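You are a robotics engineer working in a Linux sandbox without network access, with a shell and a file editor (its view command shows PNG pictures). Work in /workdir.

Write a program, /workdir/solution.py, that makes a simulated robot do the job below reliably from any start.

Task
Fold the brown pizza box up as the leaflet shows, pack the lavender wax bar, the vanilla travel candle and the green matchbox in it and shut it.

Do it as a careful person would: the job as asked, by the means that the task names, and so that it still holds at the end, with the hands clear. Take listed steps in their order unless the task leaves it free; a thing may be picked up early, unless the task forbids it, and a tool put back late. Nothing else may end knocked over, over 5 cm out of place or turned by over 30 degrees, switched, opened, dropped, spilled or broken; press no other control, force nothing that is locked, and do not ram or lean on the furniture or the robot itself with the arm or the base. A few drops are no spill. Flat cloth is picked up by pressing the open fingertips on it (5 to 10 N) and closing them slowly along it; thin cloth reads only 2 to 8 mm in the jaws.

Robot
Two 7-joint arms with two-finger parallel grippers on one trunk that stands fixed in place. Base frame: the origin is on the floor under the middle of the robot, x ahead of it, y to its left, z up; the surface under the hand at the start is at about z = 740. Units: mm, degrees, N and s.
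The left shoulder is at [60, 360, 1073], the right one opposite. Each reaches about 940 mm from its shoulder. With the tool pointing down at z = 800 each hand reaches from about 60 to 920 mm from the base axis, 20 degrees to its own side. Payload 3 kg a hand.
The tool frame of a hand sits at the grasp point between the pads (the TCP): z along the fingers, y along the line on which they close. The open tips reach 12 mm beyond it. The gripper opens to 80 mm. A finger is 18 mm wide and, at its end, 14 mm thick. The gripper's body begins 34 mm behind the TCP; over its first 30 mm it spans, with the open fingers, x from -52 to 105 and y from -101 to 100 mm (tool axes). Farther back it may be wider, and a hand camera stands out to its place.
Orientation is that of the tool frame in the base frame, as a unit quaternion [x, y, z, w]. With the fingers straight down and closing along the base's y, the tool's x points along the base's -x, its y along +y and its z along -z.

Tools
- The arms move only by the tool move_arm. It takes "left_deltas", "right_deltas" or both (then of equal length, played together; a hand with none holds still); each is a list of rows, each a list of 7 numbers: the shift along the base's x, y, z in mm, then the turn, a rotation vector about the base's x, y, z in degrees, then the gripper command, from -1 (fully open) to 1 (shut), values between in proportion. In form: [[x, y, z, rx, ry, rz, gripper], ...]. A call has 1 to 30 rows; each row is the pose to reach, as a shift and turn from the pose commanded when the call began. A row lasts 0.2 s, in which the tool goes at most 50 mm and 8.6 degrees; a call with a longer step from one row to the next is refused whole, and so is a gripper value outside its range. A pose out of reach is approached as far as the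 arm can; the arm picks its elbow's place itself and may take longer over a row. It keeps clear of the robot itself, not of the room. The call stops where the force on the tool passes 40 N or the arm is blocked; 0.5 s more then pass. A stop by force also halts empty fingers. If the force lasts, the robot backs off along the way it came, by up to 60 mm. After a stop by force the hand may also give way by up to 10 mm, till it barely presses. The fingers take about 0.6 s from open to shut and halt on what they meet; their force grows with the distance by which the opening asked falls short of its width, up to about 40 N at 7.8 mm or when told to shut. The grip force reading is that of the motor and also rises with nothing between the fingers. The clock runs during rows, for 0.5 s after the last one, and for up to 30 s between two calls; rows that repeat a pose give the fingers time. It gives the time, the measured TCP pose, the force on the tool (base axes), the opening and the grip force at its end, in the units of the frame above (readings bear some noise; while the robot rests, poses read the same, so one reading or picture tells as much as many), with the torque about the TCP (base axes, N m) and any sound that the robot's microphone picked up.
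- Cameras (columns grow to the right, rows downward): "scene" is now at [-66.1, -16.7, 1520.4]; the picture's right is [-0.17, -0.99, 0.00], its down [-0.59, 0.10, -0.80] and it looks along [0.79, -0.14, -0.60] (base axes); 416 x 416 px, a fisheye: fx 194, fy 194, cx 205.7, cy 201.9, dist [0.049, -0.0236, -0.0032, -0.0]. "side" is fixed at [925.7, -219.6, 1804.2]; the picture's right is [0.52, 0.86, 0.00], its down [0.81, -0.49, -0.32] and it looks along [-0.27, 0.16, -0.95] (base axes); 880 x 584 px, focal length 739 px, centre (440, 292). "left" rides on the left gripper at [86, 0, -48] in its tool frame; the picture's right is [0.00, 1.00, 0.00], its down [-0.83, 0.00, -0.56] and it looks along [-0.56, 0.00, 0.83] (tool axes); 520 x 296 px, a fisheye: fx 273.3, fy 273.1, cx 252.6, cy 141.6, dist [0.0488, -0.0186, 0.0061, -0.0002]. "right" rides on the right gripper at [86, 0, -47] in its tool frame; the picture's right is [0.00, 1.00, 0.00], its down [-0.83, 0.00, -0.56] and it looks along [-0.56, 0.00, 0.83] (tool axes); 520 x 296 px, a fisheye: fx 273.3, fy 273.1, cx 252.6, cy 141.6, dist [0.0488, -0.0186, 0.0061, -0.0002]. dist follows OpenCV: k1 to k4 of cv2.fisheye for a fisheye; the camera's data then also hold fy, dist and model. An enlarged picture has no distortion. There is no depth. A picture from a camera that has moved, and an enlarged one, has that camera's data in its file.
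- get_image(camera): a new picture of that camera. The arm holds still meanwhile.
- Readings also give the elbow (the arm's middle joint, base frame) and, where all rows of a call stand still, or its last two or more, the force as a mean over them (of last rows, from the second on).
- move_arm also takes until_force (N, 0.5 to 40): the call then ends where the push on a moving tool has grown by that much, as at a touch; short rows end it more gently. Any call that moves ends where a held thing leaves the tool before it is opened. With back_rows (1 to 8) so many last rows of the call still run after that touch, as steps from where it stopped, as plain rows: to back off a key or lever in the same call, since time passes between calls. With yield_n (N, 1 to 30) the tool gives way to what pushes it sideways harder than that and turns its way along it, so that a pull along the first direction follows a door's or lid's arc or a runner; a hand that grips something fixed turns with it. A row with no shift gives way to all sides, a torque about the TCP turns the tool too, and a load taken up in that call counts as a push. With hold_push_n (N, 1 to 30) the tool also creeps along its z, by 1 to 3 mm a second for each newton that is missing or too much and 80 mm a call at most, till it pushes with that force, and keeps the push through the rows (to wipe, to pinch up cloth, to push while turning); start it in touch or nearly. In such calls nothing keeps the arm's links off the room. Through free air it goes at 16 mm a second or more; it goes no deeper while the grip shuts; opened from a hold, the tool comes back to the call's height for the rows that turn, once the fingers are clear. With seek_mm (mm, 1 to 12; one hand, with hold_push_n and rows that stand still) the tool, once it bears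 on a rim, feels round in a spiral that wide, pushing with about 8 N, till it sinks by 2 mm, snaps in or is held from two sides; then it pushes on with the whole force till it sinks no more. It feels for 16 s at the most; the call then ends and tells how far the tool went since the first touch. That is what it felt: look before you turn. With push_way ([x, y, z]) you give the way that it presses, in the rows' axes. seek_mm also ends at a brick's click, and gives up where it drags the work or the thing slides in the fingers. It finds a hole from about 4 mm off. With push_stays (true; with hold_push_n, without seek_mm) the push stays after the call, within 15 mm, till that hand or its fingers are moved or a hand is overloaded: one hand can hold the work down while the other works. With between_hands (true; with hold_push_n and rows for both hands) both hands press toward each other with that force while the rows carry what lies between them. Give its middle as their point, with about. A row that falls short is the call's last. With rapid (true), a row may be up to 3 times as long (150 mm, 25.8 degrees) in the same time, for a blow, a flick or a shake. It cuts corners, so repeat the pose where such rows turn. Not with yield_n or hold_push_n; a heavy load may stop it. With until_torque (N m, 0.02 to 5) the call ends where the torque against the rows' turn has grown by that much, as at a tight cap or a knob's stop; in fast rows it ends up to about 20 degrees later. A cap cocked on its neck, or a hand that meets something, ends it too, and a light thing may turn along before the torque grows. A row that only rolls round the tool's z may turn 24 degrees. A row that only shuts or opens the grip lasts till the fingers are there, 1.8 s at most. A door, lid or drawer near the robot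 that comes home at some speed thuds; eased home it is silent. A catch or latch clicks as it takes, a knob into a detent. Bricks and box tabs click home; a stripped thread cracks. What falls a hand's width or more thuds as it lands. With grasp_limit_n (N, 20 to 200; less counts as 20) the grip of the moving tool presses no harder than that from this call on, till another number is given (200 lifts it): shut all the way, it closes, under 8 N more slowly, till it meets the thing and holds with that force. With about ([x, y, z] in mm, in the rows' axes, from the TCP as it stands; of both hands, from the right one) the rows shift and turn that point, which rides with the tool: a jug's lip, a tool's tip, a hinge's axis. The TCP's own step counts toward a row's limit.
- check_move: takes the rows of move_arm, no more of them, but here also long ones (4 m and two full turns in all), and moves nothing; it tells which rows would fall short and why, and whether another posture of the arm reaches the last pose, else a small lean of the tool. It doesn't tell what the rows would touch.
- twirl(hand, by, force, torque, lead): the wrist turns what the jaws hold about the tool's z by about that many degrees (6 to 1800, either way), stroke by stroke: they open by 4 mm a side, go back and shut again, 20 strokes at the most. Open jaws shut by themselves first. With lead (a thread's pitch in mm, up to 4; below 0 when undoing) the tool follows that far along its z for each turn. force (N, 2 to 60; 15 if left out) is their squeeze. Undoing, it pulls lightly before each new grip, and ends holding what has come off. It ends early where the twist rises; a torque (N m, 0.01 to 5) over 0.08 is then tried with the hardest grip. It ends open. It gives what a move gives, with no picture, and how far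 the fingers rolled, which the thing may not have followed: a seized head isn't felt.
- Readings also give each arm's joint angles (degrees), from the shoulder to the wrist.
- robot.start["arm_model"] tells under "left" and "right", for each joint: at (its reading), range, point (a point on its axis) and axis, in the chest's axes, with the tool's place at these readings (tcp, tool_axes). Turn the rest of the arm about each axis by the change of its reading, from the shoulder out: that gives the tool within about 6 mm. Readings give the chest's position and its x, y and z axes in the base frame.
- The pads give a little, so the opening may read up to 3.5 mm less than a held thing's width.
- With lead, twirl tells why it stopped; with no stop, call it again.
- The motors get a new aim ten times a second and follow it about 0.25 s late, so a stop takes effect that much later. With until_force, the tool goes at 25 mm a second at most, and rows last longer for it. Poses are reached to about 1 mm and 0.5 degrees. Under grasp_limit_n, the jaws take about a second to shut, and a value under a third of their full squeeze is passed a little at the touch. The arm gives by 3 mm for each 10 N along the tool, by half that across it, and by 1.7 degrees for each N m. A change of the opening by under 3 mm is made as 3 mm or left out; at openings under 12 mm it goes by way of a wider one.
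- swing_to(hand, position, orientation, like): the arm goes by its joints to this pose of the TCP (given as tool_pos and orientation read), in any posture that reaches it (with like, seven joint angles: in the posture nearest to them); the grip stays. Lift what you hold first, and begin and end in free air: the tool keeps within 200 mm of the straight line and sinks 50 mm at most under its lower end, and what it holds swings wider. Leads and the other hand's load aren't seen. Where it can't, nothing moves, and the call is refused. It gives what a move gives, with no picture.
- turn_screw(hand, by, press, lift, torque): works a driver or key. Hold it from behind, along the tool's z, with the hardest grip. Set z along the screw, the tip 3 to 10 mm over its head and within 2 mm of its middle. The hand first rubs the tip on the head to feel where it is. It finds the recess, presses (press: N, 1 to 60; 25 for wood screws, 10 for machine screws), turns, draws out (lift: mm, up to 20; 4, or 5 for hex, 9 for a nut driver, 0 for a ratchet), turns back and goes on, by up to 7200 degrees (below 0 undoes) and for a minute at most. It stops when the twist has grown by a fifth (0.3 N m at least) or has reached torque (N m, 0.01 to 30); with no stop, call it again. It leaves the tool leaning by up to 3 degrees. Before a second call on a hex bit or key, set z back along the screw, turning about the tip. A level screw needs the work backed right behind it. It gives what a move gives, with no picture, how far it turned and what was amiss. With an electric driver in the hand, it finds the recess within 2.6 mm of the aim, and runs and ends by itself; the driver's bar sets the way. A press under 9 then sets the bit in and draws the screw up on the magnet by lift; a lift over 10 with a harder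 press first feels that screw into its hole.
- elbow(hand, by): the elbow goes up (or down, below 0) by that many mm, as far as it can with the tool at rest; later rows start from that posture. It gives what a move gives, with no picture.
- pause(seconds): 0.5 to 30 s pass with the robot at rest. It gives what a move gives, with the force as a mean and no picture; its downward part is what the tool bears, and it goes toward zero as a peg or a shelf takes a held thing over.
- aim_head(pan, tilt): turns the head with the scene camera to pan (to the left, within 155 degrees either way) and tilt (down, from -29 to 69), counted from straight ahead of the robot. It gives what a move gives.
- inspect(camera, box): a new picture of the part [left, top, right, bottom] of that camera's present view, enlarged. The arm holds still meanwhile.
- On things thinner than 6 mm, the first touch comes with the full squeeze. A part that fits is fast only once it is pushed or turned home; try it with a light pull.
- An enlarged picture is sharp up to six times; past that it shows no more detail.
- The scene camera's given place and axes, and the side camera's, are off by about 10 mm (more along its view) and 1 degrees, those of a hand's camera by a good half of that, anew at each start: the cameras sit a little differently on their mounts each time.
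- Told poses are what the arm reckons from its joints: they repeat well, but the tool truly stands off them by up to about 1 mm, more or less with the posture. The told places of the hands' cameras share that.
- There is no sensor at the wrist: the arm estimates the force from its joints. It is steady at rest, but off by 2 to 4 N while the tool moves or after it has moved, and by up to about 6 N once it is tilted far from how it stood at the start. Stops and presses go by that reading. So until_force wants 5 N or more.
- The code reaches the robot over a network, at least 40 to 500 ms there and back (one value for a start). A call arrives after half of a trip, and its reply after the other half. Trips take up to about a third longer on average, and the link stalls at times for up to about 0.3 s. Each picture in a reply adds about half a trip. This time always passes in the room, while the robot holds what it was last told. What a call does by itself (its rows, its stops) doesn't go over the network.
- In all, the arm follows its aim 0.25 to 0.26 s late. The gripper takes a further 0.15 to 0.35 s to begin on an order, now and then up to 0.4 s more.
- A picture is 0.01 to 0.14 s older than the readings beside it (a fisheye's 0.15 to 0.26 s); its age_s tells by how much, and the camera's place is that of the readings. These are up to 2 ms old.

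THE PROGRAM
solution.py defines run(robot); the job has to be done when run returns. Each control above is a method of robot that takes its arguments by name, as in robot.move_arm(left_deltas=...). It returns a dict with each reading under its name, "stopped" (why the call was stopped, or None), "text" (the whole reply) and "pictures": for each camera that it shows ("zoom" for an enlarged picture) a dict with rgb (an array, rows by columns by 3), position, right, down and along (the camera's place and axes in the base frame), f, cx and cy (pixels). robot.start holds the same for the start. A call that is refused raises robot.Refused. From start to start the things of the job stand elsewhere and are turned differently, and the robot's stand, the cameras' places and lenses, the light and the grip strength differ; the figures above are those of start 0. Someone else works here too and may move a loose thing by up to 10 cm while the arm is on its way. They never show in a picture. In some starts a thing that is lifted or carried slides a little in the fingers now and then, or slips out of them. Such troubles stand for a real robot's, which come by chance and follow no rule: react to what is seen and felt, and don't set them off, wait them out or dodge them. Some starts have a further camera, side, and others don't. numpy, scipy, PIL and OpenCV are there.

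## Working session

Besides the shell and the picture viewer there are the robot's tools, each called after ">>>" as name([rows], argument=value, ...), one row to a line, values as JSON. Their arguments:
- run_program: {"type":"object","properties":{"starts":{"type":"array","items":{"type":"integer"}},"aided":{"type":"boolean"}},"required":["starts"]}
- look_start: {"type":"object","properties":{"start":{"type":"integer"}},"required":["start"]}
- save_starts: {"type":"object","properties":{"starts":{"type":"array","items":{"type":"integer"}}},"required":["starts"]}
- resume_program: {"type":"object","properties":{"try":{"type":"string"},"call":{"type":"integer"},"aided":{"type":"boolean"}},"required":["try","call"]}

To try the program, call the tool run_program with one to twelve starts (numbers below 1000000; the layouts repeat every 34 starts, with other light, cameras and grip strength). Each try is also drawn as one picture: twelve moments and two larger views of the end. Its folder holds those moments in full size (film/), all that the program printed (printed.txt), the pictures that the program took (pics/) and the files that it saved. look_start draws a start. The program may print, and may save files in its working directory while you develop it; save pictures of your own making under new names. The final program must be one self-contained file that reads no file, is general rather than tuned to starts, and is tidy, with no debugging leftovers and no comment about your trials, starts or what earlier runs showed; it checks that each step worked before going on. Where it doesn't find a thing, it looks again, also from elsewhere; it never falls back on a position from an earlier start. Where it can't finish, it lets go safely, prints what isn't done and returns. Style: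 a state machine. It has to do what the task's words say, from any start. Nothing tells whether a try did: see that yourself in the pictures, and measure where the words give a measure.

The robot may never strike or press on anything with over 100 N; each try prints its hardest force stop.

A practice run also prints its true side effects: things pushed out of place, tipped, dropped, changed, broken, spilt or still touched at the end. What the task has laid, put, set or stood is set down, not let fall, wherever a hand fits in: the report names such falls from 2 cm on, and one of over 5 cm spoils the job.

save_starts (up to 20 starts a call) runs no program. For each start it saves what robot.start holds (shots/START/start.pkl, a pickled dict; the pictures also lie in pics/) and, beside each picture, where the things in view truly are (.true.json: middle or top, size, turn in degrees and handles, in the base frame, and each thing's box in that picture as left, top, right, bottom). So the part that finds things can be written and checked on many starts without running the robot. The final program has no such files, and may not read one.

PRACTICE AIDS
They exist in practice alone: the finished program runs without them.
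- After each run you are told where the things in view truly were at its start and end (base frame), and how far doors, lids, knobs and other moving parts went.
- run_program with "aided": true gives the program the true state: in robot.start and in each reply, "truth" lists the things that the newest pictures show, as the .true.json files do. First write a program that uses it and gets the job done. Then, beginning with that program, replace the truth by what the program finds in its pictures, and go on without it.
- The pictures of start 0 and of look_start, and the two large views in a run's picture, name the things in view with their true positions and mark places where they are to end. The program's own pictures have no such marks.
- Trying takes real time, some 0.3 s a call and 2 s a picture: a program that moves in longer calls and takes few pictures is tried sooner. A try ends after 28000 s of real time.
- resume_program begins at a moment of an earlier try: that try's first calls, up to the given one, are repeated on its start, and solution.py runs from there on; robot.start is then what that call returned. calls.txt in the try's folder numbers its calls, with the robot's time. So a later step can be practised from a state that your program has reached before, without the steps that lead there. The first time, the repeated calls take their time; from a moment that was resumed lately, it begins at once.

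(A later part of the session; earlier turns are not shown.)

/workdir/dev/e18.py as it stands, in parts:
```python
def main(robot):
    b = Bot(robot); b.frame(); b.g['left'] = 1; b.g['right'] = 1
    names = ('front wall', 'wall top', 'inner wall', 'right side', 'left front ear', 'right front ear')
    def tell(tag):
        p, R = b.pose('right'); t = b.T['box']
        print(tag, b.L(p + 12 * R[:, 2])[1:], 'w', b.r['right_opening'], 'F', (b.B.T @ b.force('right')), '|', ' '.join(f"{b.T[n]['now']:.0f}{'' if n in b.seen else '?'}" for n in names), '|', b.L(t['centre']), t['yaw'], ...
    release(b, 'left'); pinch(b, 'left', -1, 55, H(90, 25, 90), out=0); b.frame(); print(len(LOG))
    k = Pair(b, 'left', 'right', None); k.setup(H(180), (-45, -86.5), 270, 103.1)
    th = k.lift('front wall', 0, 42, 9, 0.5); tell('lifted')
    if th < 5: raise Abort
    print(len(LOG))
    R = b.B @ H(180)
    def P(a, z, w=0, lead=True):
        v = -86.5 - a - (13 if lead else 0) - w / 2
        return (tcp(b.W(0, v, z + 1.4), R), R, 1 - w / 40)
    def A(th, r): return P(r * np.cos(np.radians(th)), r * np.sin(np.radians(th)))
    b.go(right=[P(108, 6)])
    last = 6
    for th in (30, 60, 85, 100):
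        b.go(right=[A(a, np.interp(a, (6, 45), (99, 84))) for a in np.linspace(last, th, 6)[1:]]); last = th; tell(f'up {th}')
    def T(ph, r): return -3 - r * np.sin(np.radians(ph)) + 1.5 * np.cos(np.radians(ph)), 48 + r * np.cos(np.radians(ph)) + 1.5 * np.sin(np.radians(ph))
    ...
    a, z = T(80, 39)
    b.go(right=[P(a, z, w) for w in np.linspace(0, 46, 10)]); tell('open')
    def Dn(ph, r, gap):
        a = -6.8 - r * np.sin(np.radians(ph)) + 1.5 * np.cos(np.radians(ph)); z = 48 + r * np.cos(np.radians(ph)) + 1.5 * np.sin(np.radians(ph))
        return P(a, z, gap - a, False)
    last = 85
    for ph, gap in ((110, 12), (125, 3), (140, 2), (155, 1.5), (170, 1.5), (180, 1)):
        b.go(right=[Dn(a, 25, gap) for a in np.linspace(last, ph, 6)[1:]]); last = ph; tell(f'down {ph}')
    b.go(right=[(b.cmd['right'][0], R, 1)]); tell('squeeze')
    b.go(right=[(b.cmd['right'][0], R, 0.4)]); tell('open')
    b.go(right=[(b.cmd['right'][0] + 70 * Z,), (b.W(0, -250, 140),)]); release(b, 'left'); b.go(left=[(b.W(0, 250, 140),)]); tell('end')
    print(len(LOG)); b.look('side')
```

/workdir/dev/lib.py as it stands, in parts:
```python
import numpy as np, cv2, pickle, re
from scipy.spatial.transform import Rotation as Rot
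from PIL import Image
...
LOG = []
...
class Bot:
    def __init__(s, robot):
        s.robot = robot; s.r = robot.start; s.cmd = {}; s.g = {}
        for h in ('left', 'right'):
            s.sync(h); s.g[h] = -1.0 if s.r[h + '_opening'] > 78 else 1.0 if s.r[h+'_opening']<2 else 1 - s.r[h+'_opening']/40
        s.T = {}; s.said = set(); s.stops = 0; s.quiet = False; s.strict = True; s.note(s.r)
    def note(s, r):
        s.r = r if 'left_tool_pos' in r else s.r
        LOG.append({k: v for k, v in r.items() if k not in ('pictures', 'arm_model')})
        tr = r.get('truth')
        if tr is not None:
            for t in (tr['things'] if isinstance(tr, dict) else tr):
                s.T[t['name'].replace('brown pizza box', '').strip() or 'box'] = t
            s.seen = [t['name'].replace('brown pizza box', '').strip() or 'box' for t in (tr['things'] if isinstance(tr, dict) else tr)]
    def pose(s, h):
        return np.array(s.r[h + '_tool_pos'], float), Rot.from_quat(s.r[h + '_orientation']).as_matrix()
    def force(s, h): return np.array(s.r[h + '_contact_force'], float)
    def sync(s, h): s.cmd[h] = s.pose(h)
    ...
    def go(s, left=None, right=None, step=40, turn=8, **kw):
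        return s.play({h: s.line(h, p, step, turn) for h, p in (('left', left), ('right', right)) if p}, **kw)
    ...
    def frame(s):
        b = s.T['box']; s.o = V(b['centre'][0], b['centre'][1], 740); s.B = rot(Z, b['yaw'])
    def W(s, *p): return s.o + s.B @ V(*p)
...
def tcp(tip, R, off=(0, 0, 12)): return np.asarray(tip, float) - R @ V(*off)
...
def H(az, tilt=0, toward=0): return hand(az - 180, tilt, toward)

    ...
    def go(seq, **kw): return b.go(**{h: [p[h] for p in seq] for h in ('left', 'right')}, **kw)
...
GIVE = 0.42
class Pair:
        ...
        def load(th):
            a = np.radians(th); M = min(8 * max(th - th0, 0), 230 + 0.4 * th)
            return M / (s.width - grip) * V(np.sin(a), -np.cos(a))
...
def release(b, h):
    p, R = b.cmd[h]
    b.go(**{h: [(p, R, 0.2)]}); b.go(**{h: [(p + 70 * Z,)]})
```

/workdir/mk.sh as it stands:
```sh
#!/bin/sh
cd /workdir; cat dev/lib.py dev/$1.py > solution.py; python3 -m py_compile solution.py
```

View /workdir/runs/038_start28/film.png

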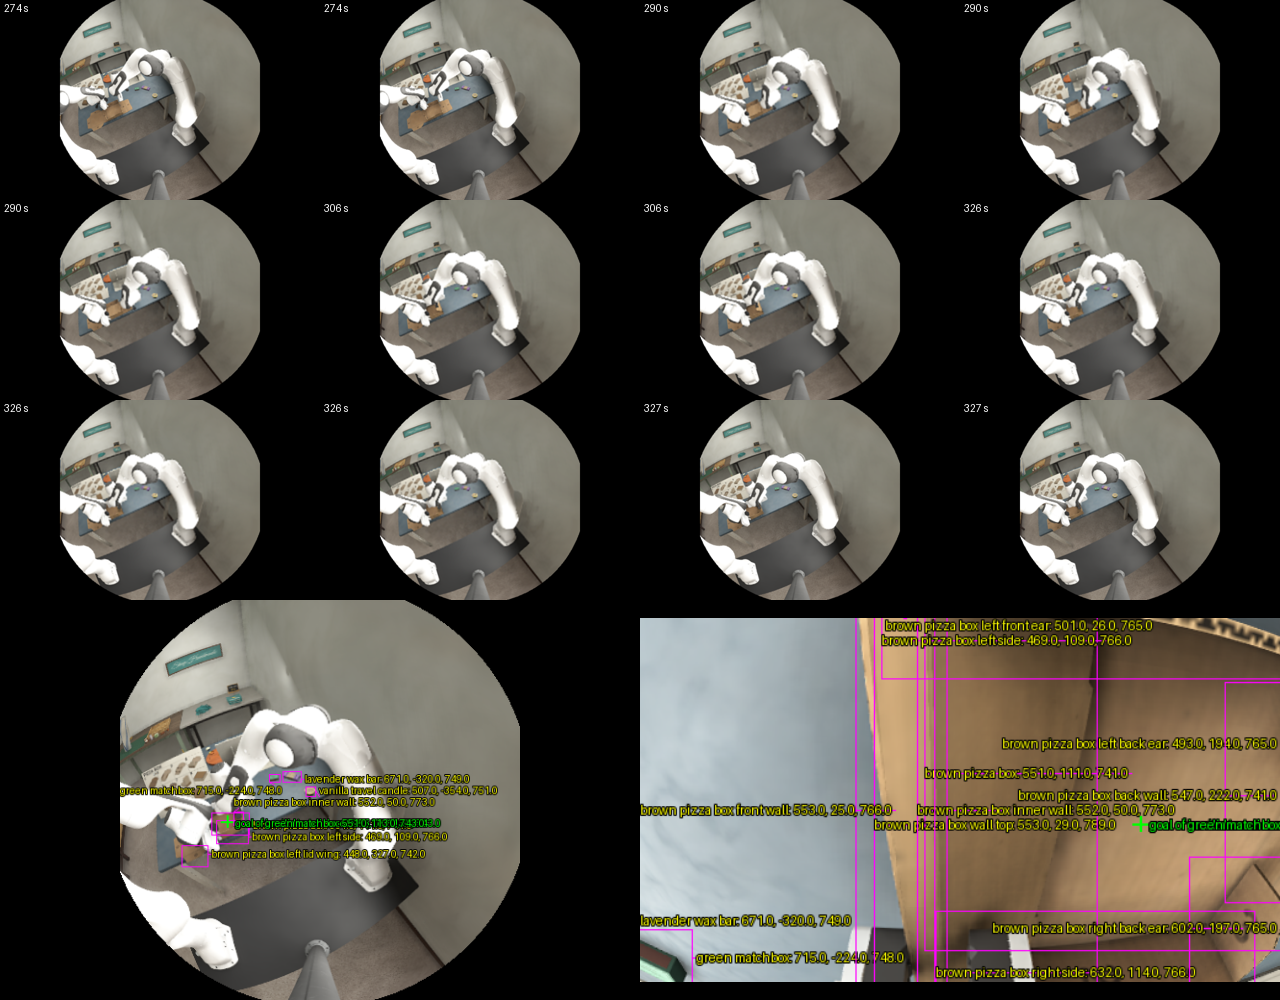

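```bash
cd /workdir; python3 - <<'EOF'
s=open('/workdir/dev/e18.py').read()
a=s.index("    release(b, 'left'); pinch"); z=s.index("    R = b.B @ H(180)\n")
s=s[:a]+s[z:]
a=s.index("    def A(th, r)"); z=s.index("    b.go(right=[(b.cmd['right'][0], R, 1)]); tell('squeeze')")
s=s[:a]+'''    W = 50
    def A(th, r): return P(r * np.cos(np.radians(th)), r * np.sin(np.radians(th)), W)
    b.go(right=[P(112, 6, W)]); b.go(right=[P(108, 6, W)])
    last = 6
    for th in (40, 70, 105):
        b.go(right=[A(a, np.interp(a, (6, 40, 105), (100, 88, 84))) for a in np.linspace(last, th, 7)[1:]]); last = th; tell(f'up {th}')
    def T(ph, r): return -3 - r * np.sin(np.radians(ph)) + 1.5 * np.cos(np.radians(ph)), 48 + r * np.cos(np.radians(ph)) + 1.5 * np.sin(np.radians(ph))
    last = 30
    for ph in (60, 90):
        b.go(right=[P(*T(a, np.interp(a, (30, 90), (41, 50))), W) for a in np.linspace(last, ph, 6)[1:]]); last = ph; tell(f'over {ph}')
    r = 34; sag = 2
    for ph, gap in ((105, 10), (120, 7), (135, 4), (150, 2.5), (165, 1.5), (180, 1.5)):
        a = -6.8 - r * np.sin(np.radians(ph)) + 1.5 * np.cos(np.radians(ph)); z = 48 + r * np.cos(np.radians(ph)) + 1.5 * np.sin(np.radians(ph))
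        b.go(right=[P(a, z - sag, gap - a, False)], step=2); tell(f'down {ph} want {z + 1.4:.0f}')
        sag = np.clip(GIVE * b.force('right')[2], 0, 7)
'''+s[z:]
open('/workdir/dev/e18b.py','w').write(s)
EOF
./mk.sh e18b
```

```text
(no output)
```

>>> resume_program(try="038_start28", call=159, aided=true)

```text
start 28: the program ran to its end; ended at 326 s after 20 calls; force stops 0; side effects: none; picture: runs/039_start28/film.png
truly, at the start (base frame, mm): brown pizza box middle [598.0, 5.0, 741.0], turned 0.0 degrees; lavender wax bar middle [671.0, -320.0, 749.0], turned -143.0 degrees; brown pizza box inside top [598.0, 7.0, 743.0], turned 0.0 degrees; vanilla travel candle middle [507.0, -354.0, 751.0], turned -128.0 degrees; green matchbox middle [715.0, -224.0, 748.0], turned -108.0 degrees; brown pizza box left side middle [493.0, 4.0, 741.0], turned to 0.0 degrees (shut 90.0, open 0.0); brown pizza box left back ear middle [492.0, 114.0, 741.0], turned to 0.0 degrees (shut 90.0, open 0.0); brown pizza box back wall middle [598.0, 116.0, 741.0], turned to -0.0 degrees (shut 90.0, open 0.0); brown pizza box left front ear middle [493.0, -108.0, 741.0], turned to -0.0 degrees (shut 90.0, open 0.0); brown pizza box left lid wing middle [501.0, 224.0, 741.0], turned to 0.0 degrees (shut 90.0, open 0.0); brown pizza box front wall middle [599.0, -106.0, 741.0], turned to -0.0 degrees (shut 90.0, open 0.0); brown pizza box lid middle [597.0, 221.0, 741.0], turned to 0.0 degrees (shut 90.0, open 0.0); brown pizza box wall top middle [599.0, -133.0, 741.0], turned to -0.0 degrees (shut 90.0, open 0.0); brown pizza box right side middle [704.0, 6.0, 741.0], turned to 0.0 degrees (shut 90.0, open 0.0); brown pizza box right back ear middle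 [703.0, 116.0, 741.0], turned to 0.0 degrees (shut 90.0, open 0.0); brown pizza box inner wall middle [599.0, -160.0, 741.0], turned to 0.0 degrees (shut 90.0, open 0.0)
truly, at the end (base frame, mm): brown pizza box middle [550.0, 110.0, 742.0], turned 1.0 degrees; lavender wax bar middle [671.0, -320.0, 749.0], turned -143.0 degrees; brown pizza box inside top [550.0, 111.0, 743.0], turned 1.0 degrees; vanilla travel candle middle [507.0, -354.0, 751.0], turned -128.0 degrees; green matchbox middle [715.0, -224.0, 748.0], turned -108.0 degrees; brown pizza box lid middle [546.0, 326.0, 741.0], turned to 0.0 degrees (shut 90.0, open 0.0); brown pizza box lid flap middle [544.0, 427.0, 742.0], turned to 0.1 degrees (shut 90.0, open 0.0); brown pizza box left lid wing middle [450.0, 327.0, 742.0], turned to 0.1 degrees (shut 90.0, open 0.0); brown pizza box right lid wing middle [642.0, 331.0, 742.0], turned to 0.2 degrees (shut 90.0, open 0.0); brown pizza box wall top middle [552.0, 26.0, 791.0], turned to 70.1 degrees (shut 90.0, open 0.0); brown pizza box back wall middle [548.0, 220.0, 742.0], turned to -0.0 degrees (shut 90.0, open 0.0); brown pizza box front wall middle [552.0, 23.0, 766.0], turned to 89.6 degrees (shut 90.0, open 0.0); brown pizza box inner wall middle [552.0, 31.0, 768.0], turned to 106.6 degrees (shut 90.0, open 0.0); brown pizza box right back ear middle [604.0, 195.0, 766.0], turned to 86.8 degrees (shut 90.0, open 0.0); brown pizza box left back ear middle [494.0, 193.0, 766.0], turned to 87.1 degrees (shut 90.0, open 0.0); brown pizza box left front ear middle [499.0, 25.0, 766.0], turned to 89.6 degrees (shut 90.0, open 0.0)
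truly, parts that move: brown pizza box left side turns from 90 (shut) to 0 (open) degrees: 0 at the start, 0 to 90.3 on the way, 89.8 at the end; brown pizza box left back ear turns from 90 (shut) to 0 (open) degrees: 0 at the start, 0 to 87.2 on the way, 87.1 at the end; brown pizza box back wall turns from 90 (shut) to 0 (open) degrees: -0 at the start, -0.2 to 0.2 on the way, -0 at the end; brown pizza box left front ear turns from 90 (shut) to 0 (open) degrees: -0 at the start, -0 to 104.1 on the way, 89.6 at the end; brown pizza box left lid wing turns from 90 (shut) to 0 (open) degrees: 0 at the start, 0 to 0.1 on the way, 0.1 at the end; brown pizza box front wall turns from 90 (shut) to 0 (open) degrees: -0 at the start, -0 to 91.1 on the way, 89.6 at the end; brown pizza box lid turns from 90 (shut) to 0 (open) degrees: 0 at the start, 0 to 0.1 on the way, 0 at the end; brown pizza box wall top turns from 90 (shut) to 0 (open) degrees: -0 at the start, -0.1 to 97.1 on the way, 70.1 at the end
up 40 [-194.4   61.2] w 49.3 F [ 2.1 -7.3  3.7] | 26 19 14 77 86 89 | [0.1 3.  2. ] 1.0 0 
up 70 [-154.8   84.7] w 49.6 F [ 0.7 -3.6  2.3] | 48 33 13 77 87 89 | [0. 2. 1.] 1.0 0 
up 105 [-102.4   85.2] w 49.9 F [ 1.4 -2.2  3.7] | 85 34 11 77 89 89 | [0. 1. 2.] 1.0 0 
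over 60 [-85.4  74.5] w 49.6 F [ 1.1 -4.4  1.1] | 91 47 12 78 94 101 | [1. 2. 2.] 2.0 0 
over 90 [-71.5  53.3] w 49.6 F [ 0.1 -2.6  2.8] | 91 75 13 86 104 108 | [1.1 3.  2. ] 2.0 0 
down 105 want 42 [-71.2  45.4] w 49.6 F [-3.4 -3.   9.6] | 91 85 15 91 102 107 | [1.1 3.  1. ] 2.0 0 
down 120 want 34 [-70.5  41.6] w 43.1 F [-6.9 -5.2 21.5] | 90 86 22 92 90 103 | [1. 2. 1.] 2.0 0 
down 135 want 26 [-71.1  21.4] w 36.0 F [-1.5  0.9  2. ] | 88 96 43 90 90 90 | [0. 1. 1.] 1.0 0 
down 150 want 21 [-75.1  20.6] w 27.6 F [-2.2  2.2  0.3] | 89 97 51 90 90 90 | [-0. -1.  2.] 1.0 0 
down 165 want 17 [-77.7  20.4] w 20.5 F [-1.9  1.4  5.3] | 89 96 62 90 90 90 | [0. 1. 1.] 1.0 0 
down 180 want 15 [-79.6  20.6] w 17.4 F [-3.   5.3 11.1] | 89 86 78 89 90 90 | [0. 0. 1.] 1.0 0 
squeeze [-79.7  20.6] w 17.4 F [-3.9  4.5 12.3] | 89 85 79 89 90 90 | [0. 0. 1.] 1.0 0 
open [-80.3  21. ] w 24.2 F [ 0.1 -0.8 -0.3] | 90 70 107 88 90 90 | [0. 1. 2.] 1.0 0 
end [-250.6  128.8] w 24.2 F [ 0.8 -0.8 -1.2] | 90 70 107 88? 90 90? | [0. 1. 2.] 1.0 0 
20
```

```bash
cd /workdir; python3 - <<'EOF'
import pickle
L=pickle.load(open('/workdir/runs/039_start28/log.pkl','rb'))
print([k for k in L[14]])
for i in range(10,20):
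    r=L[i]; print(i, r['right_opening'], r['right_grasp_force'], [l for l in r['text'].split('\n') if not l.startswith(('left','right','chest','head','time','truth'))], [ (t['name'][16:],t['now']) for t in r['truth'] if t['name'].endswith(('wall top','inner wall'))])
print([t for t in L[-1]['truth'] if 'inner' in t['name'] or 'top' in t['name']])
EOF
ls runs/039_start28/pics
```

```text
['stopped', 'text', 'time_s', 'left_tool_pos', 'left_orientation', 'left_contact_force', 'left_mean force', 'left_wrist_torque', 'left_opening', 'left_grasp_force', 'left_joint angles', 'left_elbow', 'right_tool_pos', 'right_orientation', 'right_contact_force', 'right_mean force', 'right_wrist_torque', 'right_opening', 'right_grasp_force', 'right_joint angles', 'right_elbow', "right joints allow a turn about the tool's z of", 'chest position', 'chest axes', 'head pan, tilt', 'stops so far', 'truth']
10 36.0 0.9 ['stops so far: 1'] [('inner wall', 42.7), ('wall top', 96.3)]
11 27.6 2.2 ['stops so far: 1'] [('inner wall', 50.9), ('wall top', 97.1)]
12 20.5 12.6 ['stops so far: 1'] [('inner wall', 62.5), ('wall top', 96.3)]
13 17.4 31.2 ['stops so far: 1'] [('inner wall', 78.4), ('wall top', 85.5)]
14 17.4 30.5 ['stops so far: 1'] [('inner wall', 79.2), ('wall top', 84.9)]
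15 24.2 0.1 ['stops so far: 1'] [('inner wall', 106.8), ('wall top', 70.1)]
16 24.2 0.0 ['stops so far: 1'] [('inner wall', 106.6), ('wall top', 70.1)]
17 24.2 0.2 ['stops so far: 1'] [('inner wall', 106.6), ('wall top', 70.1)]
18 24.2 0.1 ['stops so far: 1'] [('wall top', 70.1), ('inner wall', 106.6)]
19 24.2 0.1 ['stops so far: 1'] [('wall top', 70.1), ('inner wall', 106.6)]
[{'name': 'brown pizza box wall top', 'centre': [552.0, 26.0, 791.0], 'moves': 'turns', 'axis': [-1.0, -0.02, 0.0], 'pivot': [552.0, 23.0, 789.0], 'now': 70.1, 'shut_open': [90.0, 0.0]}, {'name': 'brown pizza box inner wall', 'centre': [552.0, 31.0, 768.0], 'handles': [[552.0, 32.0, 753.0]], 'moves': 'turns', 'axis': [-1.0, -0.02, 0.0], 'pivot': [552.0, 29.0, 792.0], 'now': 106.6, 'shut_open': [90.0, 0.0]}]
218_side.json
218_side.png
```

```bash
cd /workdir; python3 - <<'EOF'
import pickle
L=pickle.load(open('/workdir/runs/039_start28/log.pkl','rb'))
ks=set(L[14])
for i in range(1,20): print(i,[ (k,L[i][k]) for k in L[i] if k not in ks])
print(L[15]['text'][:900])
EOF
```

```text
1 []
2 []
3 []
4 []
5 []
6 []
7 []
8 []
9 []
10 []
11 []
12 []
13 []
14 []
15 []
16 []
17 [("left joints allow a turn about the tool's z of", [180.0, -250.0])]
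18 [("left joints allow a turn about the tool's z of", [180.0, -240.0])]
19 [("left joints allow a turn about the tool's z of", [150.0, -240.0])]
time_s: 320.0
left_tool_pos: [467.4, 168.5, 776.9]
left_orientation: [0.684, 0.696, -0.151, 0.155]
left_contact_force: [0.2, -0.9, 0.8]
left_mean force: [0.56, -0.52, 0.88]
left_wrist_torque: [0.14, 0.15, 0.05]
left_opening: 2.5
left_grasp_force: 44.9
left_joint angles: [-21.1, 29.3, 43.3, 145.8, 46.0, 5.7, -117.7]
left_elbow: [272.9, 382.0, 1319.0]
right_tool_pos: [552.1, 28.3, 773.0]
right_orientation: [-0.011, 1.0, 0.019, 0.003]
right_contact_force: [0.1, -0.8, -0.3]
right_mean force: [0.19, -0.75, 0.91]
right_wrist_torque: [-0.04, -0.15, -0.03]
right_opening: 24.2
right_grasp_force: 0.1
right_joint angles: [37.2, 39.5, 0.9, 109.5, 2.0, 29.3, 35.0]
right_elbow: [270.0, -199.0, 1264.1]
right joints allow a turn about the tool's z of: [30.0, -280.0]
chest position: [-0.0, -0.0, 1073.1]
chest axes: [[1.0, 0.0, 0.0], [0.0, 1.0, 0.0], [0.0, 0.0, 1.0]]
head pan, tilt: [-30.8, 49.2]
stops so
```

View /workdir/runs/039_start28/pics/218_side.png

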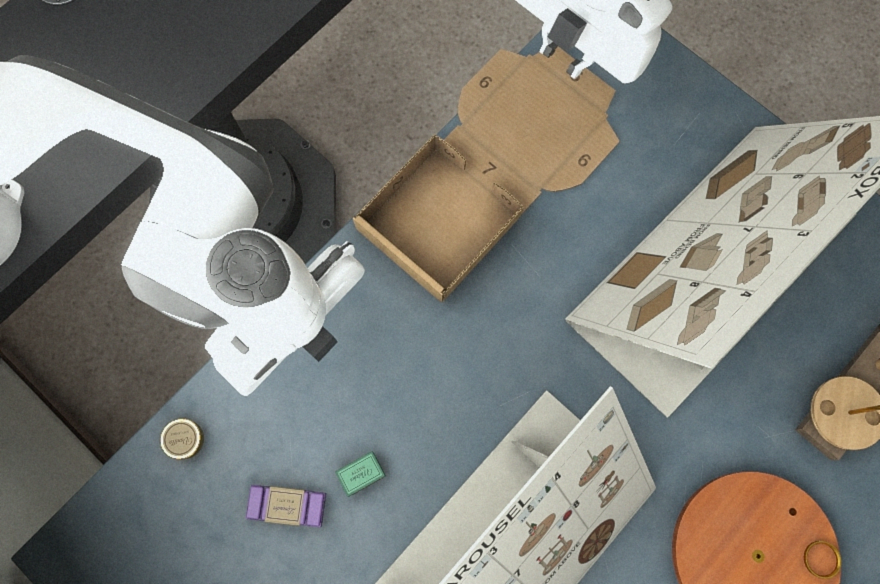

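```bash
cd /workdir; cat > dev/e20.py <<'EOF'
def main(robot):
    b = Bot(robot); b.frame(); b.g['left'] = 1
    names = ('front wall', 'wall top', 'inner wall', 'right side', 'left front ear', 'right front ear')
    def tell(tag):
        p, R = b.pose('right'); t = b.T['box']
        print(tag, b.L(p + 12 * R[:, 2])[1:], 'w', b.r['right_opening'], b.r['right_grasp_force'], 'F', (b.B.T @ b.force('right')), '|', ' '.join(f"{b.T[n]['now']:.0f}{'' if n in b.seen else '?'}" for n in names), '|', b.L(t['centre']), t['yaw'], t['tilt'], [(k, b.r[k]) for k in b.r if 'sound' in k or 'heard' in k])
    R = b.cmd['right'][1]
    def P(v, z, w): return (tcp(b.W(0, v, z), R), R, 1 - w / 40)
    b.go(right=[P(-82.5, 16, 24)]); tell('low')
    b.go(right=[P(-82.5, 16, 0)]); tell('squeeze')
    b.go(right=[P(-82.5, 12, 0)], step=1); tell('down')
    b.go(right=[P(-82.5, 12, 30)]); tell('open')
    b.go(right=[P(-82.5, 70, 30)]); b.go(right=[P(-82.5, 56, 0)]); tell('above')
    b.go(right=[P(-82.5, 44, 0)], step=1); tell('press')
    b.go(right=[P(-82.5, 70, 0)]); tell('off')
    b.go(right=[P(-82.5, 70, 30)]); b.go(right=[P(-82.5, 16, 30)]); b.go(right=[P(-82.5, 16, 0)]); tell('squeeze')
    b.go(right=[P(-82.5, 16, 30)]); tell('open')
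    b.go(right=[(b.cmd['right'][0] + 70 * Z,), (b.W(0, -250, 140),)]); release(b, 'left'); b.go(left=[(b.W(0, 250, 140),)]); tell('end')
    b.note(robot.pause(seconds=20)); tell('later'); print(len(LOG))
EOF
./mk.sh e20
```

```text
(no output)
```

>>> resume_program(try="039_start28", call=174, aided=true)

```text
start 28: the program ran to its end; ended at 334 s after 10 calls; force stops 1, the hardest at 40 N; side effects: order box inner is still touched; order box left side is still touched; picture: runs/040_start28/film.png
truly, at the start (base frame, mm): brown pizza box middle [598.0, 5.0, 741.0], turned 0.0 degrees; lavender wax bar middle [671.0, -320.0, 749.0], turned -143.0 degrees; brown pizza box inside top [598.0, 7.0, 743.0], turned 0.0 degrees; vanilla travel candle middle [507.0, -354.0, 751.0], turned -128.0 degrees; green matchbox middle [715.0, -224.0, 748.0], turned -108.0 degrees; brown pizza box left side middle [493.0, 4.0, 741.0], turned to 0.0 degrees (shut 90.0, open 0.0); brown pizza box left back ear middle [492.0, 114.0, 741.0], turned to 0.0 degrees (shut 90.0, open 0.0); brown pizza box back wall middle [598.0, 116.0, 741.0], turned to -0.0 degrees (shut 90.0, open 0.0); brown pizza box left front ear middle [493.0, -108.0, 741.0], turned to -0.0 degrees (shut 90.0, open 0.0); brown pizza box left lid wing middle [501.0, 224.0, 741.0], turned to 0.0 degrees (shut 90.0, open 0.0); brown pizza box front wall middle [599.0, -106.0, 741.0], turned to -0.0 degrees (shut 90.0, open 0.0); brown pizza box lid middle [597.0, 221.0, 741.0], turned to 0.0 degrees (shut 90.0, open 0.0); brown pizza box wall top middle [599.0, -133.0, 741.0], turned to -0.0 degrees (shut 90.0, open 0.0); brown pizza box right side middle [704.0, 6.0, 741.0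], turned to 0.0 degrees (shut 90.0, open 0.0); brown pizza box right back ear middle [703.0, 116.0, 741.0], turned to 0.0 degrees (shut 90.0, open 0.0); brown pizza box inner wall middle [599.0, -160.0, 741.0], turned to 0.0 degrees (shut 90.0, open 0.0)
truly, at the end (base frame, mm): brown pizza box middle [550.0, 110.0, 742.0], turned 1.0 degrees; lavender wax bar middle [671.0, -320.0, 749.0], turned -143.0 degrees; brown pizza box inside top [550.0, 112.0, 743.0], turned 1.0 degrees; vanilla travel candle middle [507.0, -354.0, 751.0], turned -128.0 degrees; green matchbox middle [715.0, -224.0, 748.0], turned -108.0 degrees; brown pizza box inner wall middle [552.0, 8.0, 785.0], turned to 61.6 degrees (shut 90.0, open 0.0); brown pizza box left back ear middle [494.0, 193.0, 766.0], turned to 87.1 degrees (shut 90.0, open 0.0); brown pizza box wall top middle [553.0, -15.0, 773.0], turned to 62.2 degrees (shut 90.0, open 0.0); brown pizza box front wall middle [553.0, 4.0, 756.0], turned to 35.8 degrees (shut 90.0, open 0.0); brown pizza box left side middle [469.0, 108.0, 766.0], turned to 90.0 degrees (shut 90.0, open 0.0); brown pizza box left front ear middle [500.0, 24.0, 766.0], turned to 86.2 degrees (shut 90.0, open 0.0); brown pizza box right front ear middle [607.0, 32.0, 769.0], turned to 97.7 degrees (shut 90.0, open 0.0); brown pizza box back wall middle [548.0, 221.0, 742.0], turned to -0.2 degrees (shut 90.0, open 0.0); brown pizza box right side middle [634.0, 112.0, 766.0], turned to 83.8 degrees (shut 90.0, open 0.0); brown pizza box right back ear middle [606.0, 196.0, 769.0], turned to 86.7 degrees (shut 90.0, open 0.0); brown pizza box left lid wing middle [450.0, 327.0, 742.0], turned to 0.2 degrees (shut 90.0, open 0.0)
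truly, parts that move: brown pizza box left side turns from 90 (shut) to 0 (open) degrees: 0 at the start, 0 to 90.3 on the way, 90 at the end; brown pizza box left back ear turns from 90 (shut) to 0 (open) degrees: 0 at the start, 0 to 87.1 on the way, 87.1 at the end; brown pizza box back wall turns from 90 (shut) to 0 (open) degrees: -0 at the start, -0.2 to 0.2 on the way, -0.2 at the end; brown pizza box left front ear turns from 90 (shut) to 0 (open) degrees: -0 at the start, -0 to 104.1 on the way, 86.2 at the end; brown pizza box left lid wing turns from 90 (shut) to 0 (open) degrees: 0 at the start, 0 to 0.2 on the way, 0.2 at the end; brown pizza box front wall turns from 90 (shut) to 0 (open) degrees: -0 at the start, -0 to 91.1 on the way, 35.8 at the end; brown pizza box lid turns from 90 (shut) to 0 (open) degrees: 0 at the start, 0 to 0 on the way, -0 at the end; brown pizza box wall top turns from 90 (shut) to 0 (open) degrees: -0 at the start, -0 to 97.1 on the way, 62.2 at the end
low [-85.3   9. ] w 24.2 0.0 F [-0.  -0.1  0. ] | 90 70 107 88 90 90 | [0. 0. 2.] 1.0 0 []
squeeze [-85.1   9.1] w 9.0 44.7 F [-0.9  2.8 -0.5] | 90 69 111 88 90 90 | [-0. -2.  2.] 1.0 0 []
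down [-84.7   9.1] w 9.0 44.6 F [-3.6  1.6  6.2] | 90 70 111 88 90 90 | [-0. -1.  2.] 1.0 0 []
open [-84.1   9.3] w 30.1 0.3 F [-0.3  1.7 -0.6] | 89 71 95 88 90 90 | [-0. -1.  2.] 1.0 0 []
above [-84.9  51.8] w 0.0 35.1 F [-0.4 -0.6  5.4] | 34 57 69 89 87 90 | [-0. -1.  2.] 1.0 0 []
press [-83.   50.8] w 0.0 35.0 F [-8.6 -4.5 28.5] | 36 57 70 89 93 96 | [-0. -1.  2.] 1.0 0 []
off [-85.4  62.1] w 0.0 35.7 F [ 0.1 -1.6 -0.5] | 40 54 62 78 87 90 | [0. 0. 2.] 1.0 0 []
STOP stopped in row 2 (right hand): the force on the tool passed its limit at 40
aborted
```

```bash
cd /workdir
python3 - <<'EOF'
s=open('/workdir/dev/e20.py').read()
a=s.index("    b.go(right=[P(-82.5, 16, 24)])"); z=s.index("    b.go(right=[(b.cmd['right'][0] + 70 * Z,), (b.W(0, -250")
s=s[:a]+'''    b.go(right=[(b.cmd['right'][0] + Z,)]); b.sync('right')
    b.go(right=[P(-82.8, 11, 24)]); tell('low')
    b.go(right=[P(-82.8, 11, 10.5)]); tell('squeeze')
    b.note(robot.pause(seconds=3)); tell('wait')
    for z in (8, 5, 2, -1):
        b.go(right=[P(-82.8, z, 10.5)], step=1); tell(f'down {z}')
    b.go(right=[P(-82.8, -1, 24)]); tell('open')
    b.go(right=[P(-82.8, 12, 24)], step=3); tell('up')
'''+s[z:]
open('/workdir/dev/e20.py','w').write(s)
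EOF
./mk.sh e20
```

```text
(no output)
```

>>> resume_program(try="039_start28", call=174, aided=true)

```text
start 28: the program crashed; ended at 322 s after 2 calls; force stops 0; side effects: order box left side is still touched; picture: runs/041_start28/film.png
truly, at the start (base frame, mm): brown pizza box middle [598.0, 5.0, 741.0], turned 0.0 degrees; lavender wax bar middle [671.0, -320.0, 749.0], turned -143.0 degrees; brown pizza box inside top [598.0, 7.0, 743.0], turned 0.0 degrees; vanilla travel candle middle [507.0, -354.0, 751.0], turned -128.0 degrees; green matchbox middle [715.0, -224.0, 748.0], turned -108.0 degrees; brown pizza box left side middle [493.0, 4.0, 741.0], turned to 0.0 degrees (shut 90.0, open 0.0); brown pizza box left back ear middle [492.0, 114.0, 741.0], turned to 0.0 degrees (shut 90.0, open 0.0); brown pizza box back wall middle [598.0, 116.0, 741.0], turned to -0.0 degrees (shut 90.0, open 0.0); brown pizza box left front ear middle [493.0, -108.0, 741.0], turned to -0.0 degrees (shut 90.0, open 0.0); brown pizza box left lid wing middle [501.0, 224.0, 741.0], turned to 0.0 degrees (shut 90.0, open 0.0); brown pizza box front wall middle [599.0, -106.0, 741.0], turned to -0.0 degrees (shut 90.0, open 0.0); brown pizza box lid middle [597.0, 221.0, 741.0], turned to 0.0 degrees (shut 90.0, open 0.0); brown pizza box wall top middle [599.0, -133.0, 741.0], turned to -0.0 degrees (shut 90.0, open 0.0); brown pizza box right side middle [704.0, 6.0, 741.0], turned to 0.0 degrees (shut 90.0, open 0.0); brown pizza box right back ear middle [703.0, 116.0, 741.0], turned to 0.0 degrees (shut 90.0, open 0.0); brown pizza box inner wall middle [599.0, -160.0, 741.0], turned to 0.0 degrees (shut 90.0, open 0.0)
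truly, at the end (base frame, mm): brown pizza box middle [550.0, 110.0, 742.0], turned 1.0 degrees; lavender wax bar middle [671.0, -320.0, 749.0], turned -143.0 degrees; brown pizza box inside top [550.0, 111.0, 743.0], turned 1.0 degrees; vanilla travel candle middle [507.0, -354.0, 751.0], turned -128.0 degrees; green matchbox middle [715.0, -224.0, 748.0], turned -108.0 degrees; brown pizza box front wall middle [552.0, 23.0, 766.0], turned to 89.6 degrees (shut 90.0, open 0.0); brown pizza box inner wall middle [552.0, 31.0, 768.0], turned to 106.7 degrees (shut 90.0, open 0.0); brown pizza box wall top middle [552.0, 26.0, 791.0], turned to 70.1 degrees (shut 90.0, open 0.0); brown pizza box left back ear middle [494.0, 193.0, 766.0], turned to 87.1 degrees (shut 90.0, open 0.0); brown pizza box left front ear middle [499.0, 25.0, 766.0], turned to 89.6 degrees (shut 90.0, open 0.0); brown pizza box left side middle [468.0, 108.0, 766.0], turned to 89.8 degrees (shut 90.0, open 0.0); brown pizza box back wall middle [548.0, 220.0, 742.0], turned to -0.0 degrees (shut 90.0, open 0.0); brown pizza box right side middle [632.0, 111.0, 766.0], turned to 88.2 degrees (shut 90.0, open 0.0); brown pizza box right back ear middle [604.0, 195.0, 766.0], turned to 86.8 degrees (shut 90.0, open 0.0); brown pizza box left lid wing middle [450.0, 327.0, 742.0], turned to 0.1 degrees (shut 90.0, open 0.0); brown pizza box lid middle [546.0, 326.0, 742.0], turned to -0.0 degrees (shut 90.0, open 0.0)
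truly, parts that move: brown pizza box left side turns from 90 (shut) to 0 (open) degrees: 0 at the start, 0 to 89.9 on the way, 89.8 at the end; brown pizza box left back ear turns from 90 (shut) to 0 (open) degrees: 0 at the start, 0 to 87.1 on the way, 87.1 at the end; brown pizza box back wall turns from 90 (shut) to 0 (open) degrees: -0 at the start, -0.1 to -0 on the way, -0 at the end; brown pizza box left front ear turns from 90 (shut) to 0 (open) degrees: -0 at the start, -0 to 89.6 on the way, 89.6 at the end; brown pizza box left lid wing turns from 90 (shut) to 0 (open) degrees: 0 at the start, 0 to 0.1 on the way, 0.1 at the end; brown pizza box front wall turns from 90 (shut) to 0 (open) degrees: -0 at the start, -0 to 89.6 on the way, 89.6 at the end; brown pizza box lid turns from 90 (shut) to 0 (open) degrees: 0 at the start, 0 to 0 on the way, -0 at the end; brown pizza box wall top turns from 90 (shut) to 0 (open) degrees: -0 at the start, -0 to 70.1 on the way, 70.1 at the end
Traceback (most recent call last):
  File "solution.py", line 99, in run
    try: main(robot)
         ~~~~^^^^^^^
  File "solution.py", line 322, in main
    b.go(right=[P(-82.8, 11, 24)]); tell('low')
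                                    ~~~~^^^^^^^
  File "solution.py", line 318, in tell
    print(tag, b.L(p + 12 * R[:, 2])[1:], 'w', b.r['right_opening'], b.r['right_grasp_force'], 'F', (b.B.T @ b.force('right')), '|', ' '.join(f"{b.T[n]['now']:.0f}{'' if n in b.seen else '?'}" for n in names), '|', b.L(t['centre']), t['yaw'], t['tilt'], [(k, b.r[k]) for k in b.r if 'sound' in k or 'heard' in k])
                                                                                                                                     ~~~~~~~~^^^^^^^^^^^^^^^^^^^^^^^^^^^^^^^^^^^^^^^^^^^^^^^^^^^^^^^^^^^^^^^^^^^
  File "solution.py", line 318, in <genexpr>
    print(tag, b.L(p + 12 * R[:, 2])[1:], 'w', b.r['right_opening'], b.r['right_grasp_force'], 'F', (b.B.T @ b.force('right')), '|', ' '.join(f"{b.T[n]['now']:.0f}{'' if n in b.seen else '?'}" for n in names), '|', b.L(t['centre']), t['yaw'], t['tilt'], [(k, b.r[k]) for k in b.r if 'sound' in k or 'heard' in k])
                                                                                                                                                 ~~~^^^
KeyError: 'right front ear'
```

```bash
cd /workdir; python3 - <<'EOF'
s=open('/workdir/dev/lib.py').read()
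s=s.replace("s.T = {}; s.said","s.T = defaultdict(lambda: {'now': np.nan}); s.said").replace("import numpy as np, cv2, pickle, re","import numpy as np, cv2, pickle, re\nfrom collections import defaultdict")
open('/workdir/dev/lib.py','w').write(s)
EOF
./mk.sh e20
```

```text
(no output)
```

>>> resume_program(try="039_start28", call=174, aided=true)

```text
start 28: the program ran to its end; ended at 361 s after 15 calls; force stops 0; side effects: none; picture: runs/042_start28/film.png
truly, at the start (base frame, mm): brown pizza box middle [598.0, 5.0, 741.0], turned 0.0 degrees; lavender wax bar middle [671.0, -320.0, 749.0], turned -143.0 degrees; brown pizza box inside top [598.0, 7.0, 743.0], turned 0.0 degrees; vanilla travel candle middle [507.0, -354.0, 751.0], turned -128.0 degrees; green matchbox middle [715.0, -224.0, 748.0], turned -108.0 degrees; brown pizza box left side middle [493.0, 4.0, 741.0], turned to 0.0 degrees (shut 90.0, open 0.0); brown pizza box left back ear middle [492.0, 114.0, 741.0], turned to 0.0 degrees (shut 90.0, open 0.0); brown pizza box back wall middle [598.0, 116.0, 741.0], turned to -0.0 degrees (shut 90.0, open 0.0); brown pizza box left front ear middle [493.0, -108.0, 741.0], turned to -0.0 degrees (shut 90.0, open 0.0); brown pizza box left lid wing middle [501.0, 224.0, 741.0], turned to 0.0 degrees (shut 90.0, open 0.0); brown pizza box front wall middle [599.0, -106.0, 741.0], turned to -0.0 degrees (shut 90.0, open 0.0); brown pizza box lid middle [597.0, 221.0, 741.0], turned to 0.0 degrees (shut 90.0, open 0.0); brown pizza box wall top middle [599.0, -133.0, 741.0], turned to -0.0 degrees (shut 90.0, open 0.0); brown pizza box right side middle [704.0, 6.0, 741.0], turned to 0.0 degrees (shut 90.0, open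 0.0); brown pizza box right back ear middle [703.0, 116.0, 741.0], turned to 0.0 degrees (shut 90.0, open 0.0); brown pizza box inner wall middle [599.0, -160.0, 741.0], turned to 0.0 degrees (shut 90.0, open 0.0)
truly, at the end (base frame, mm): brown pizza box middle [550.0, 110.0, 742.0], turned 1.0 degrees; lavender wax bar middle [671.0, -320.0, 749.0], turned -143.0 degrees; brown pizza box inside top [550.0, 111.0, 743.0], turned 1.0 degrees; vanilla travel candle middle [507.0, -354.0, 751.0], turned -128.0 degrees; green matchbox middle [715.0, -224.0, 748.0], turned -108.0 degrees; brown pizza box lid middle [546.0, 326.0, 741.0], turned to 0.0 degrees (shut 90.0, open 0.0); brown pizza box lid flap middle [544.0, 427.0, 742.0], turned to 0.1 degrees (shut 90.0, open 0.0); brown pizza box right lid wing middle [641.0, 331.0, 742.0], turned to 0.2 degrees (shut 90.0, open 0.0); brown pizza box left lid wing middle [450.0, 327.0, 742.0], turned to 0.1 degrees (shut 90.0, open 0.0); brown pizza box wall top middle [552.0, 26.0, 791.0], turned to 70.2 degrees (shut 90.0, open 0.0); brown pizza box back wall middle [548.0, 220.0, 742.0], turned to -0.0 degrees (shut 90.0, open 0.0); brown pizza box front wall middle [552.0, 23.0, 766.0], turned to 89.6 degrees (shut 90.0, open 0.0); brown pizza box inner wall middle [552.0, 31.0, 768.0], turned to 106.4 degrees (shut 90.0, open 0.0); brown pizza box right back ear middle [604.0, 195.0, 766.0], turned to 86.8 degrees (shut 90.0, open 0.0); brown pizza box left back ear middle [494.0, 193.0, 766.0], turned to 87.1 degrees (shut 90.0, open 0.0); brown pizza box left side middle [469.0, 108.0, 766.0], turned to 89.8 degrees (shut 90.0, open 0.0)
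truly, parts that move: brown pizza box left side turns from 90 (shut) to 0 (open) degrees: 0 at the start, 0 to 89.9 on the way, 89.8 at the end; brown pizza box left back ear turns from 90 (shut) to 0 (open) degrees: 0 at the start, 0 to 87.1 on the way, 87.1 at the end; brown pizza box back wall turns from 90 (shut) to 0 (open) degrees: -0 at the start, -0.1 to -0 on the way, -0 at the end; brown pizza box left front ear turns from 90 (shut) to 0 (open) degrees: -0 at the start, -0 to 89.6 on the way, 89.6 at the end; brown pizza box left lid wing turns from 90 (shut) to 0 (open) degrees: 0 at the start, 0 to 0.1 on the way, 0.1 at the end; brown pizza box front wall turns from 90 (shut) to 0 (open) degrees: -0 at the start, -0 to 89.7 on the way, 89.6 at the end; brown pizza box lid turns from 90 (shut) to 0 (open) degrees: 0 at the start, 0 to 0.1 on the way, 0 at the end; brown pizza box wall top turns from 90 (shut) to 0 (open) degrees: -0 at the start, -0 to 70.3 on the way, 70.2 at the end
low [-82.9  11. ] w 24.2 0.0 F [ 0.1  0.8 -0.1] | 90 70 107 88 90 nan? | [0. 0. 2.] 1.0 0 []
squeeze [-83.1  10.5] w 11.2 4.7 F [ 0.1  2.1 -0.4] | 90 70 107 88 90 nan? | [-0. -1.  2.] 1.0 0 []
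wait [-83.2  10.5] w 11.2 4.6 F [ 0.   2.3 -0.4] | 90 70 107 88 90 nan? | [-0. -1.  2.] 1.0 0 []
down 8 [-83.   10.5] w 11.2 4.5 F [-2.   0.1  5.7] | 90 70 107 88 90 nan? | [-0. -1.  2.] 1.0 0 []
down 5 [-82.8   8.3] w 11.5 5.2 F [-1.5  0.5  7.1] | 90 70 107 88 90 nan? | [0. 0. 2.] 1.0 0 []
down 2 [-82.9   6.9] w 11.2 5.4 F [-1.1  0.2 11.4] | 90 70 107 88 90 nan? | [0. 0. 2.] 1.0 0 []
down -1 [-82.9   6.9] w 11.2 5.0 F [-3.  -1.3 16.3] | 90 70 107 88 90 nan? | [0. 0. 2.] 1.0 0 []
open [-83.1   7. ] w 24.2 0.1 F [-0.3  0.8  0.5] | 90 70 107 88 90 nan? | [0. 0. 2.] 1.0 0 []
up [-83.1  11.5] w 24.2 0.1 F [ 0.   0.5 -1.2] | 90 70 107 88 90 nan? | [0. 0. 2.] 1.0 0 []
end [-249.7  127.7] w 24.2 0.0 F [-0.2 -0.5 -0.2] | 90 70 106 88? 90 nan? | [0. 0. 2.] 1.0 0 []
later [-249.7  127.7] w 24.2 0.0 F [-0.3 -0.4 -0.4] | 90 70 106 88? 90 nan? | [0. 0. 2.] 1.0 0 []
16
```

```bash
cd /workdir; python3 - <<'EOF'
s=open('/workdir/dev/e20.py').read()
a=s.index("    b.go(right=[P(-82.8, 11, 10.5)])"); z=s.index("    b.go(right=[(b.cmd['right'][0] + 70 * Z,), (b.W(0, -250")
s=s[:a]+'''    b.go(right=[P(-82.8, 11, 0)], grasp_limit_n=20); tell('squeeze 20')
    b.note(robot.pause(seconds=3)); tell('wait')
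    for z in (5, 0, -4, -7):
        b.go(right=[P(-82.8, z, 0)], step=1); tell(f'down {z}')
    b.go(right=[P(-82.8, -7, 12)]); tell('open 12')
    b.go(right=[P(-82.8, -6, 12)]); tell('open 12')
    b.go(right=[P(-82.8, -6, 15)]); tell('open 15')
    b.go(right=[P(-82.8, 12, 15)], step=3); tell('up')
    b.go(right=[P(-82.8, 12, 24)], step=3); tell('open')
'''+s[z:]
s=s.replace("{b.T[n]['now']:.0f}","{b.T[n]['now']:.1f}")
open('/workdir/dev/e20.py','w').write(s)
EOF
./mk.sh e20
```

```text
(no output)
```

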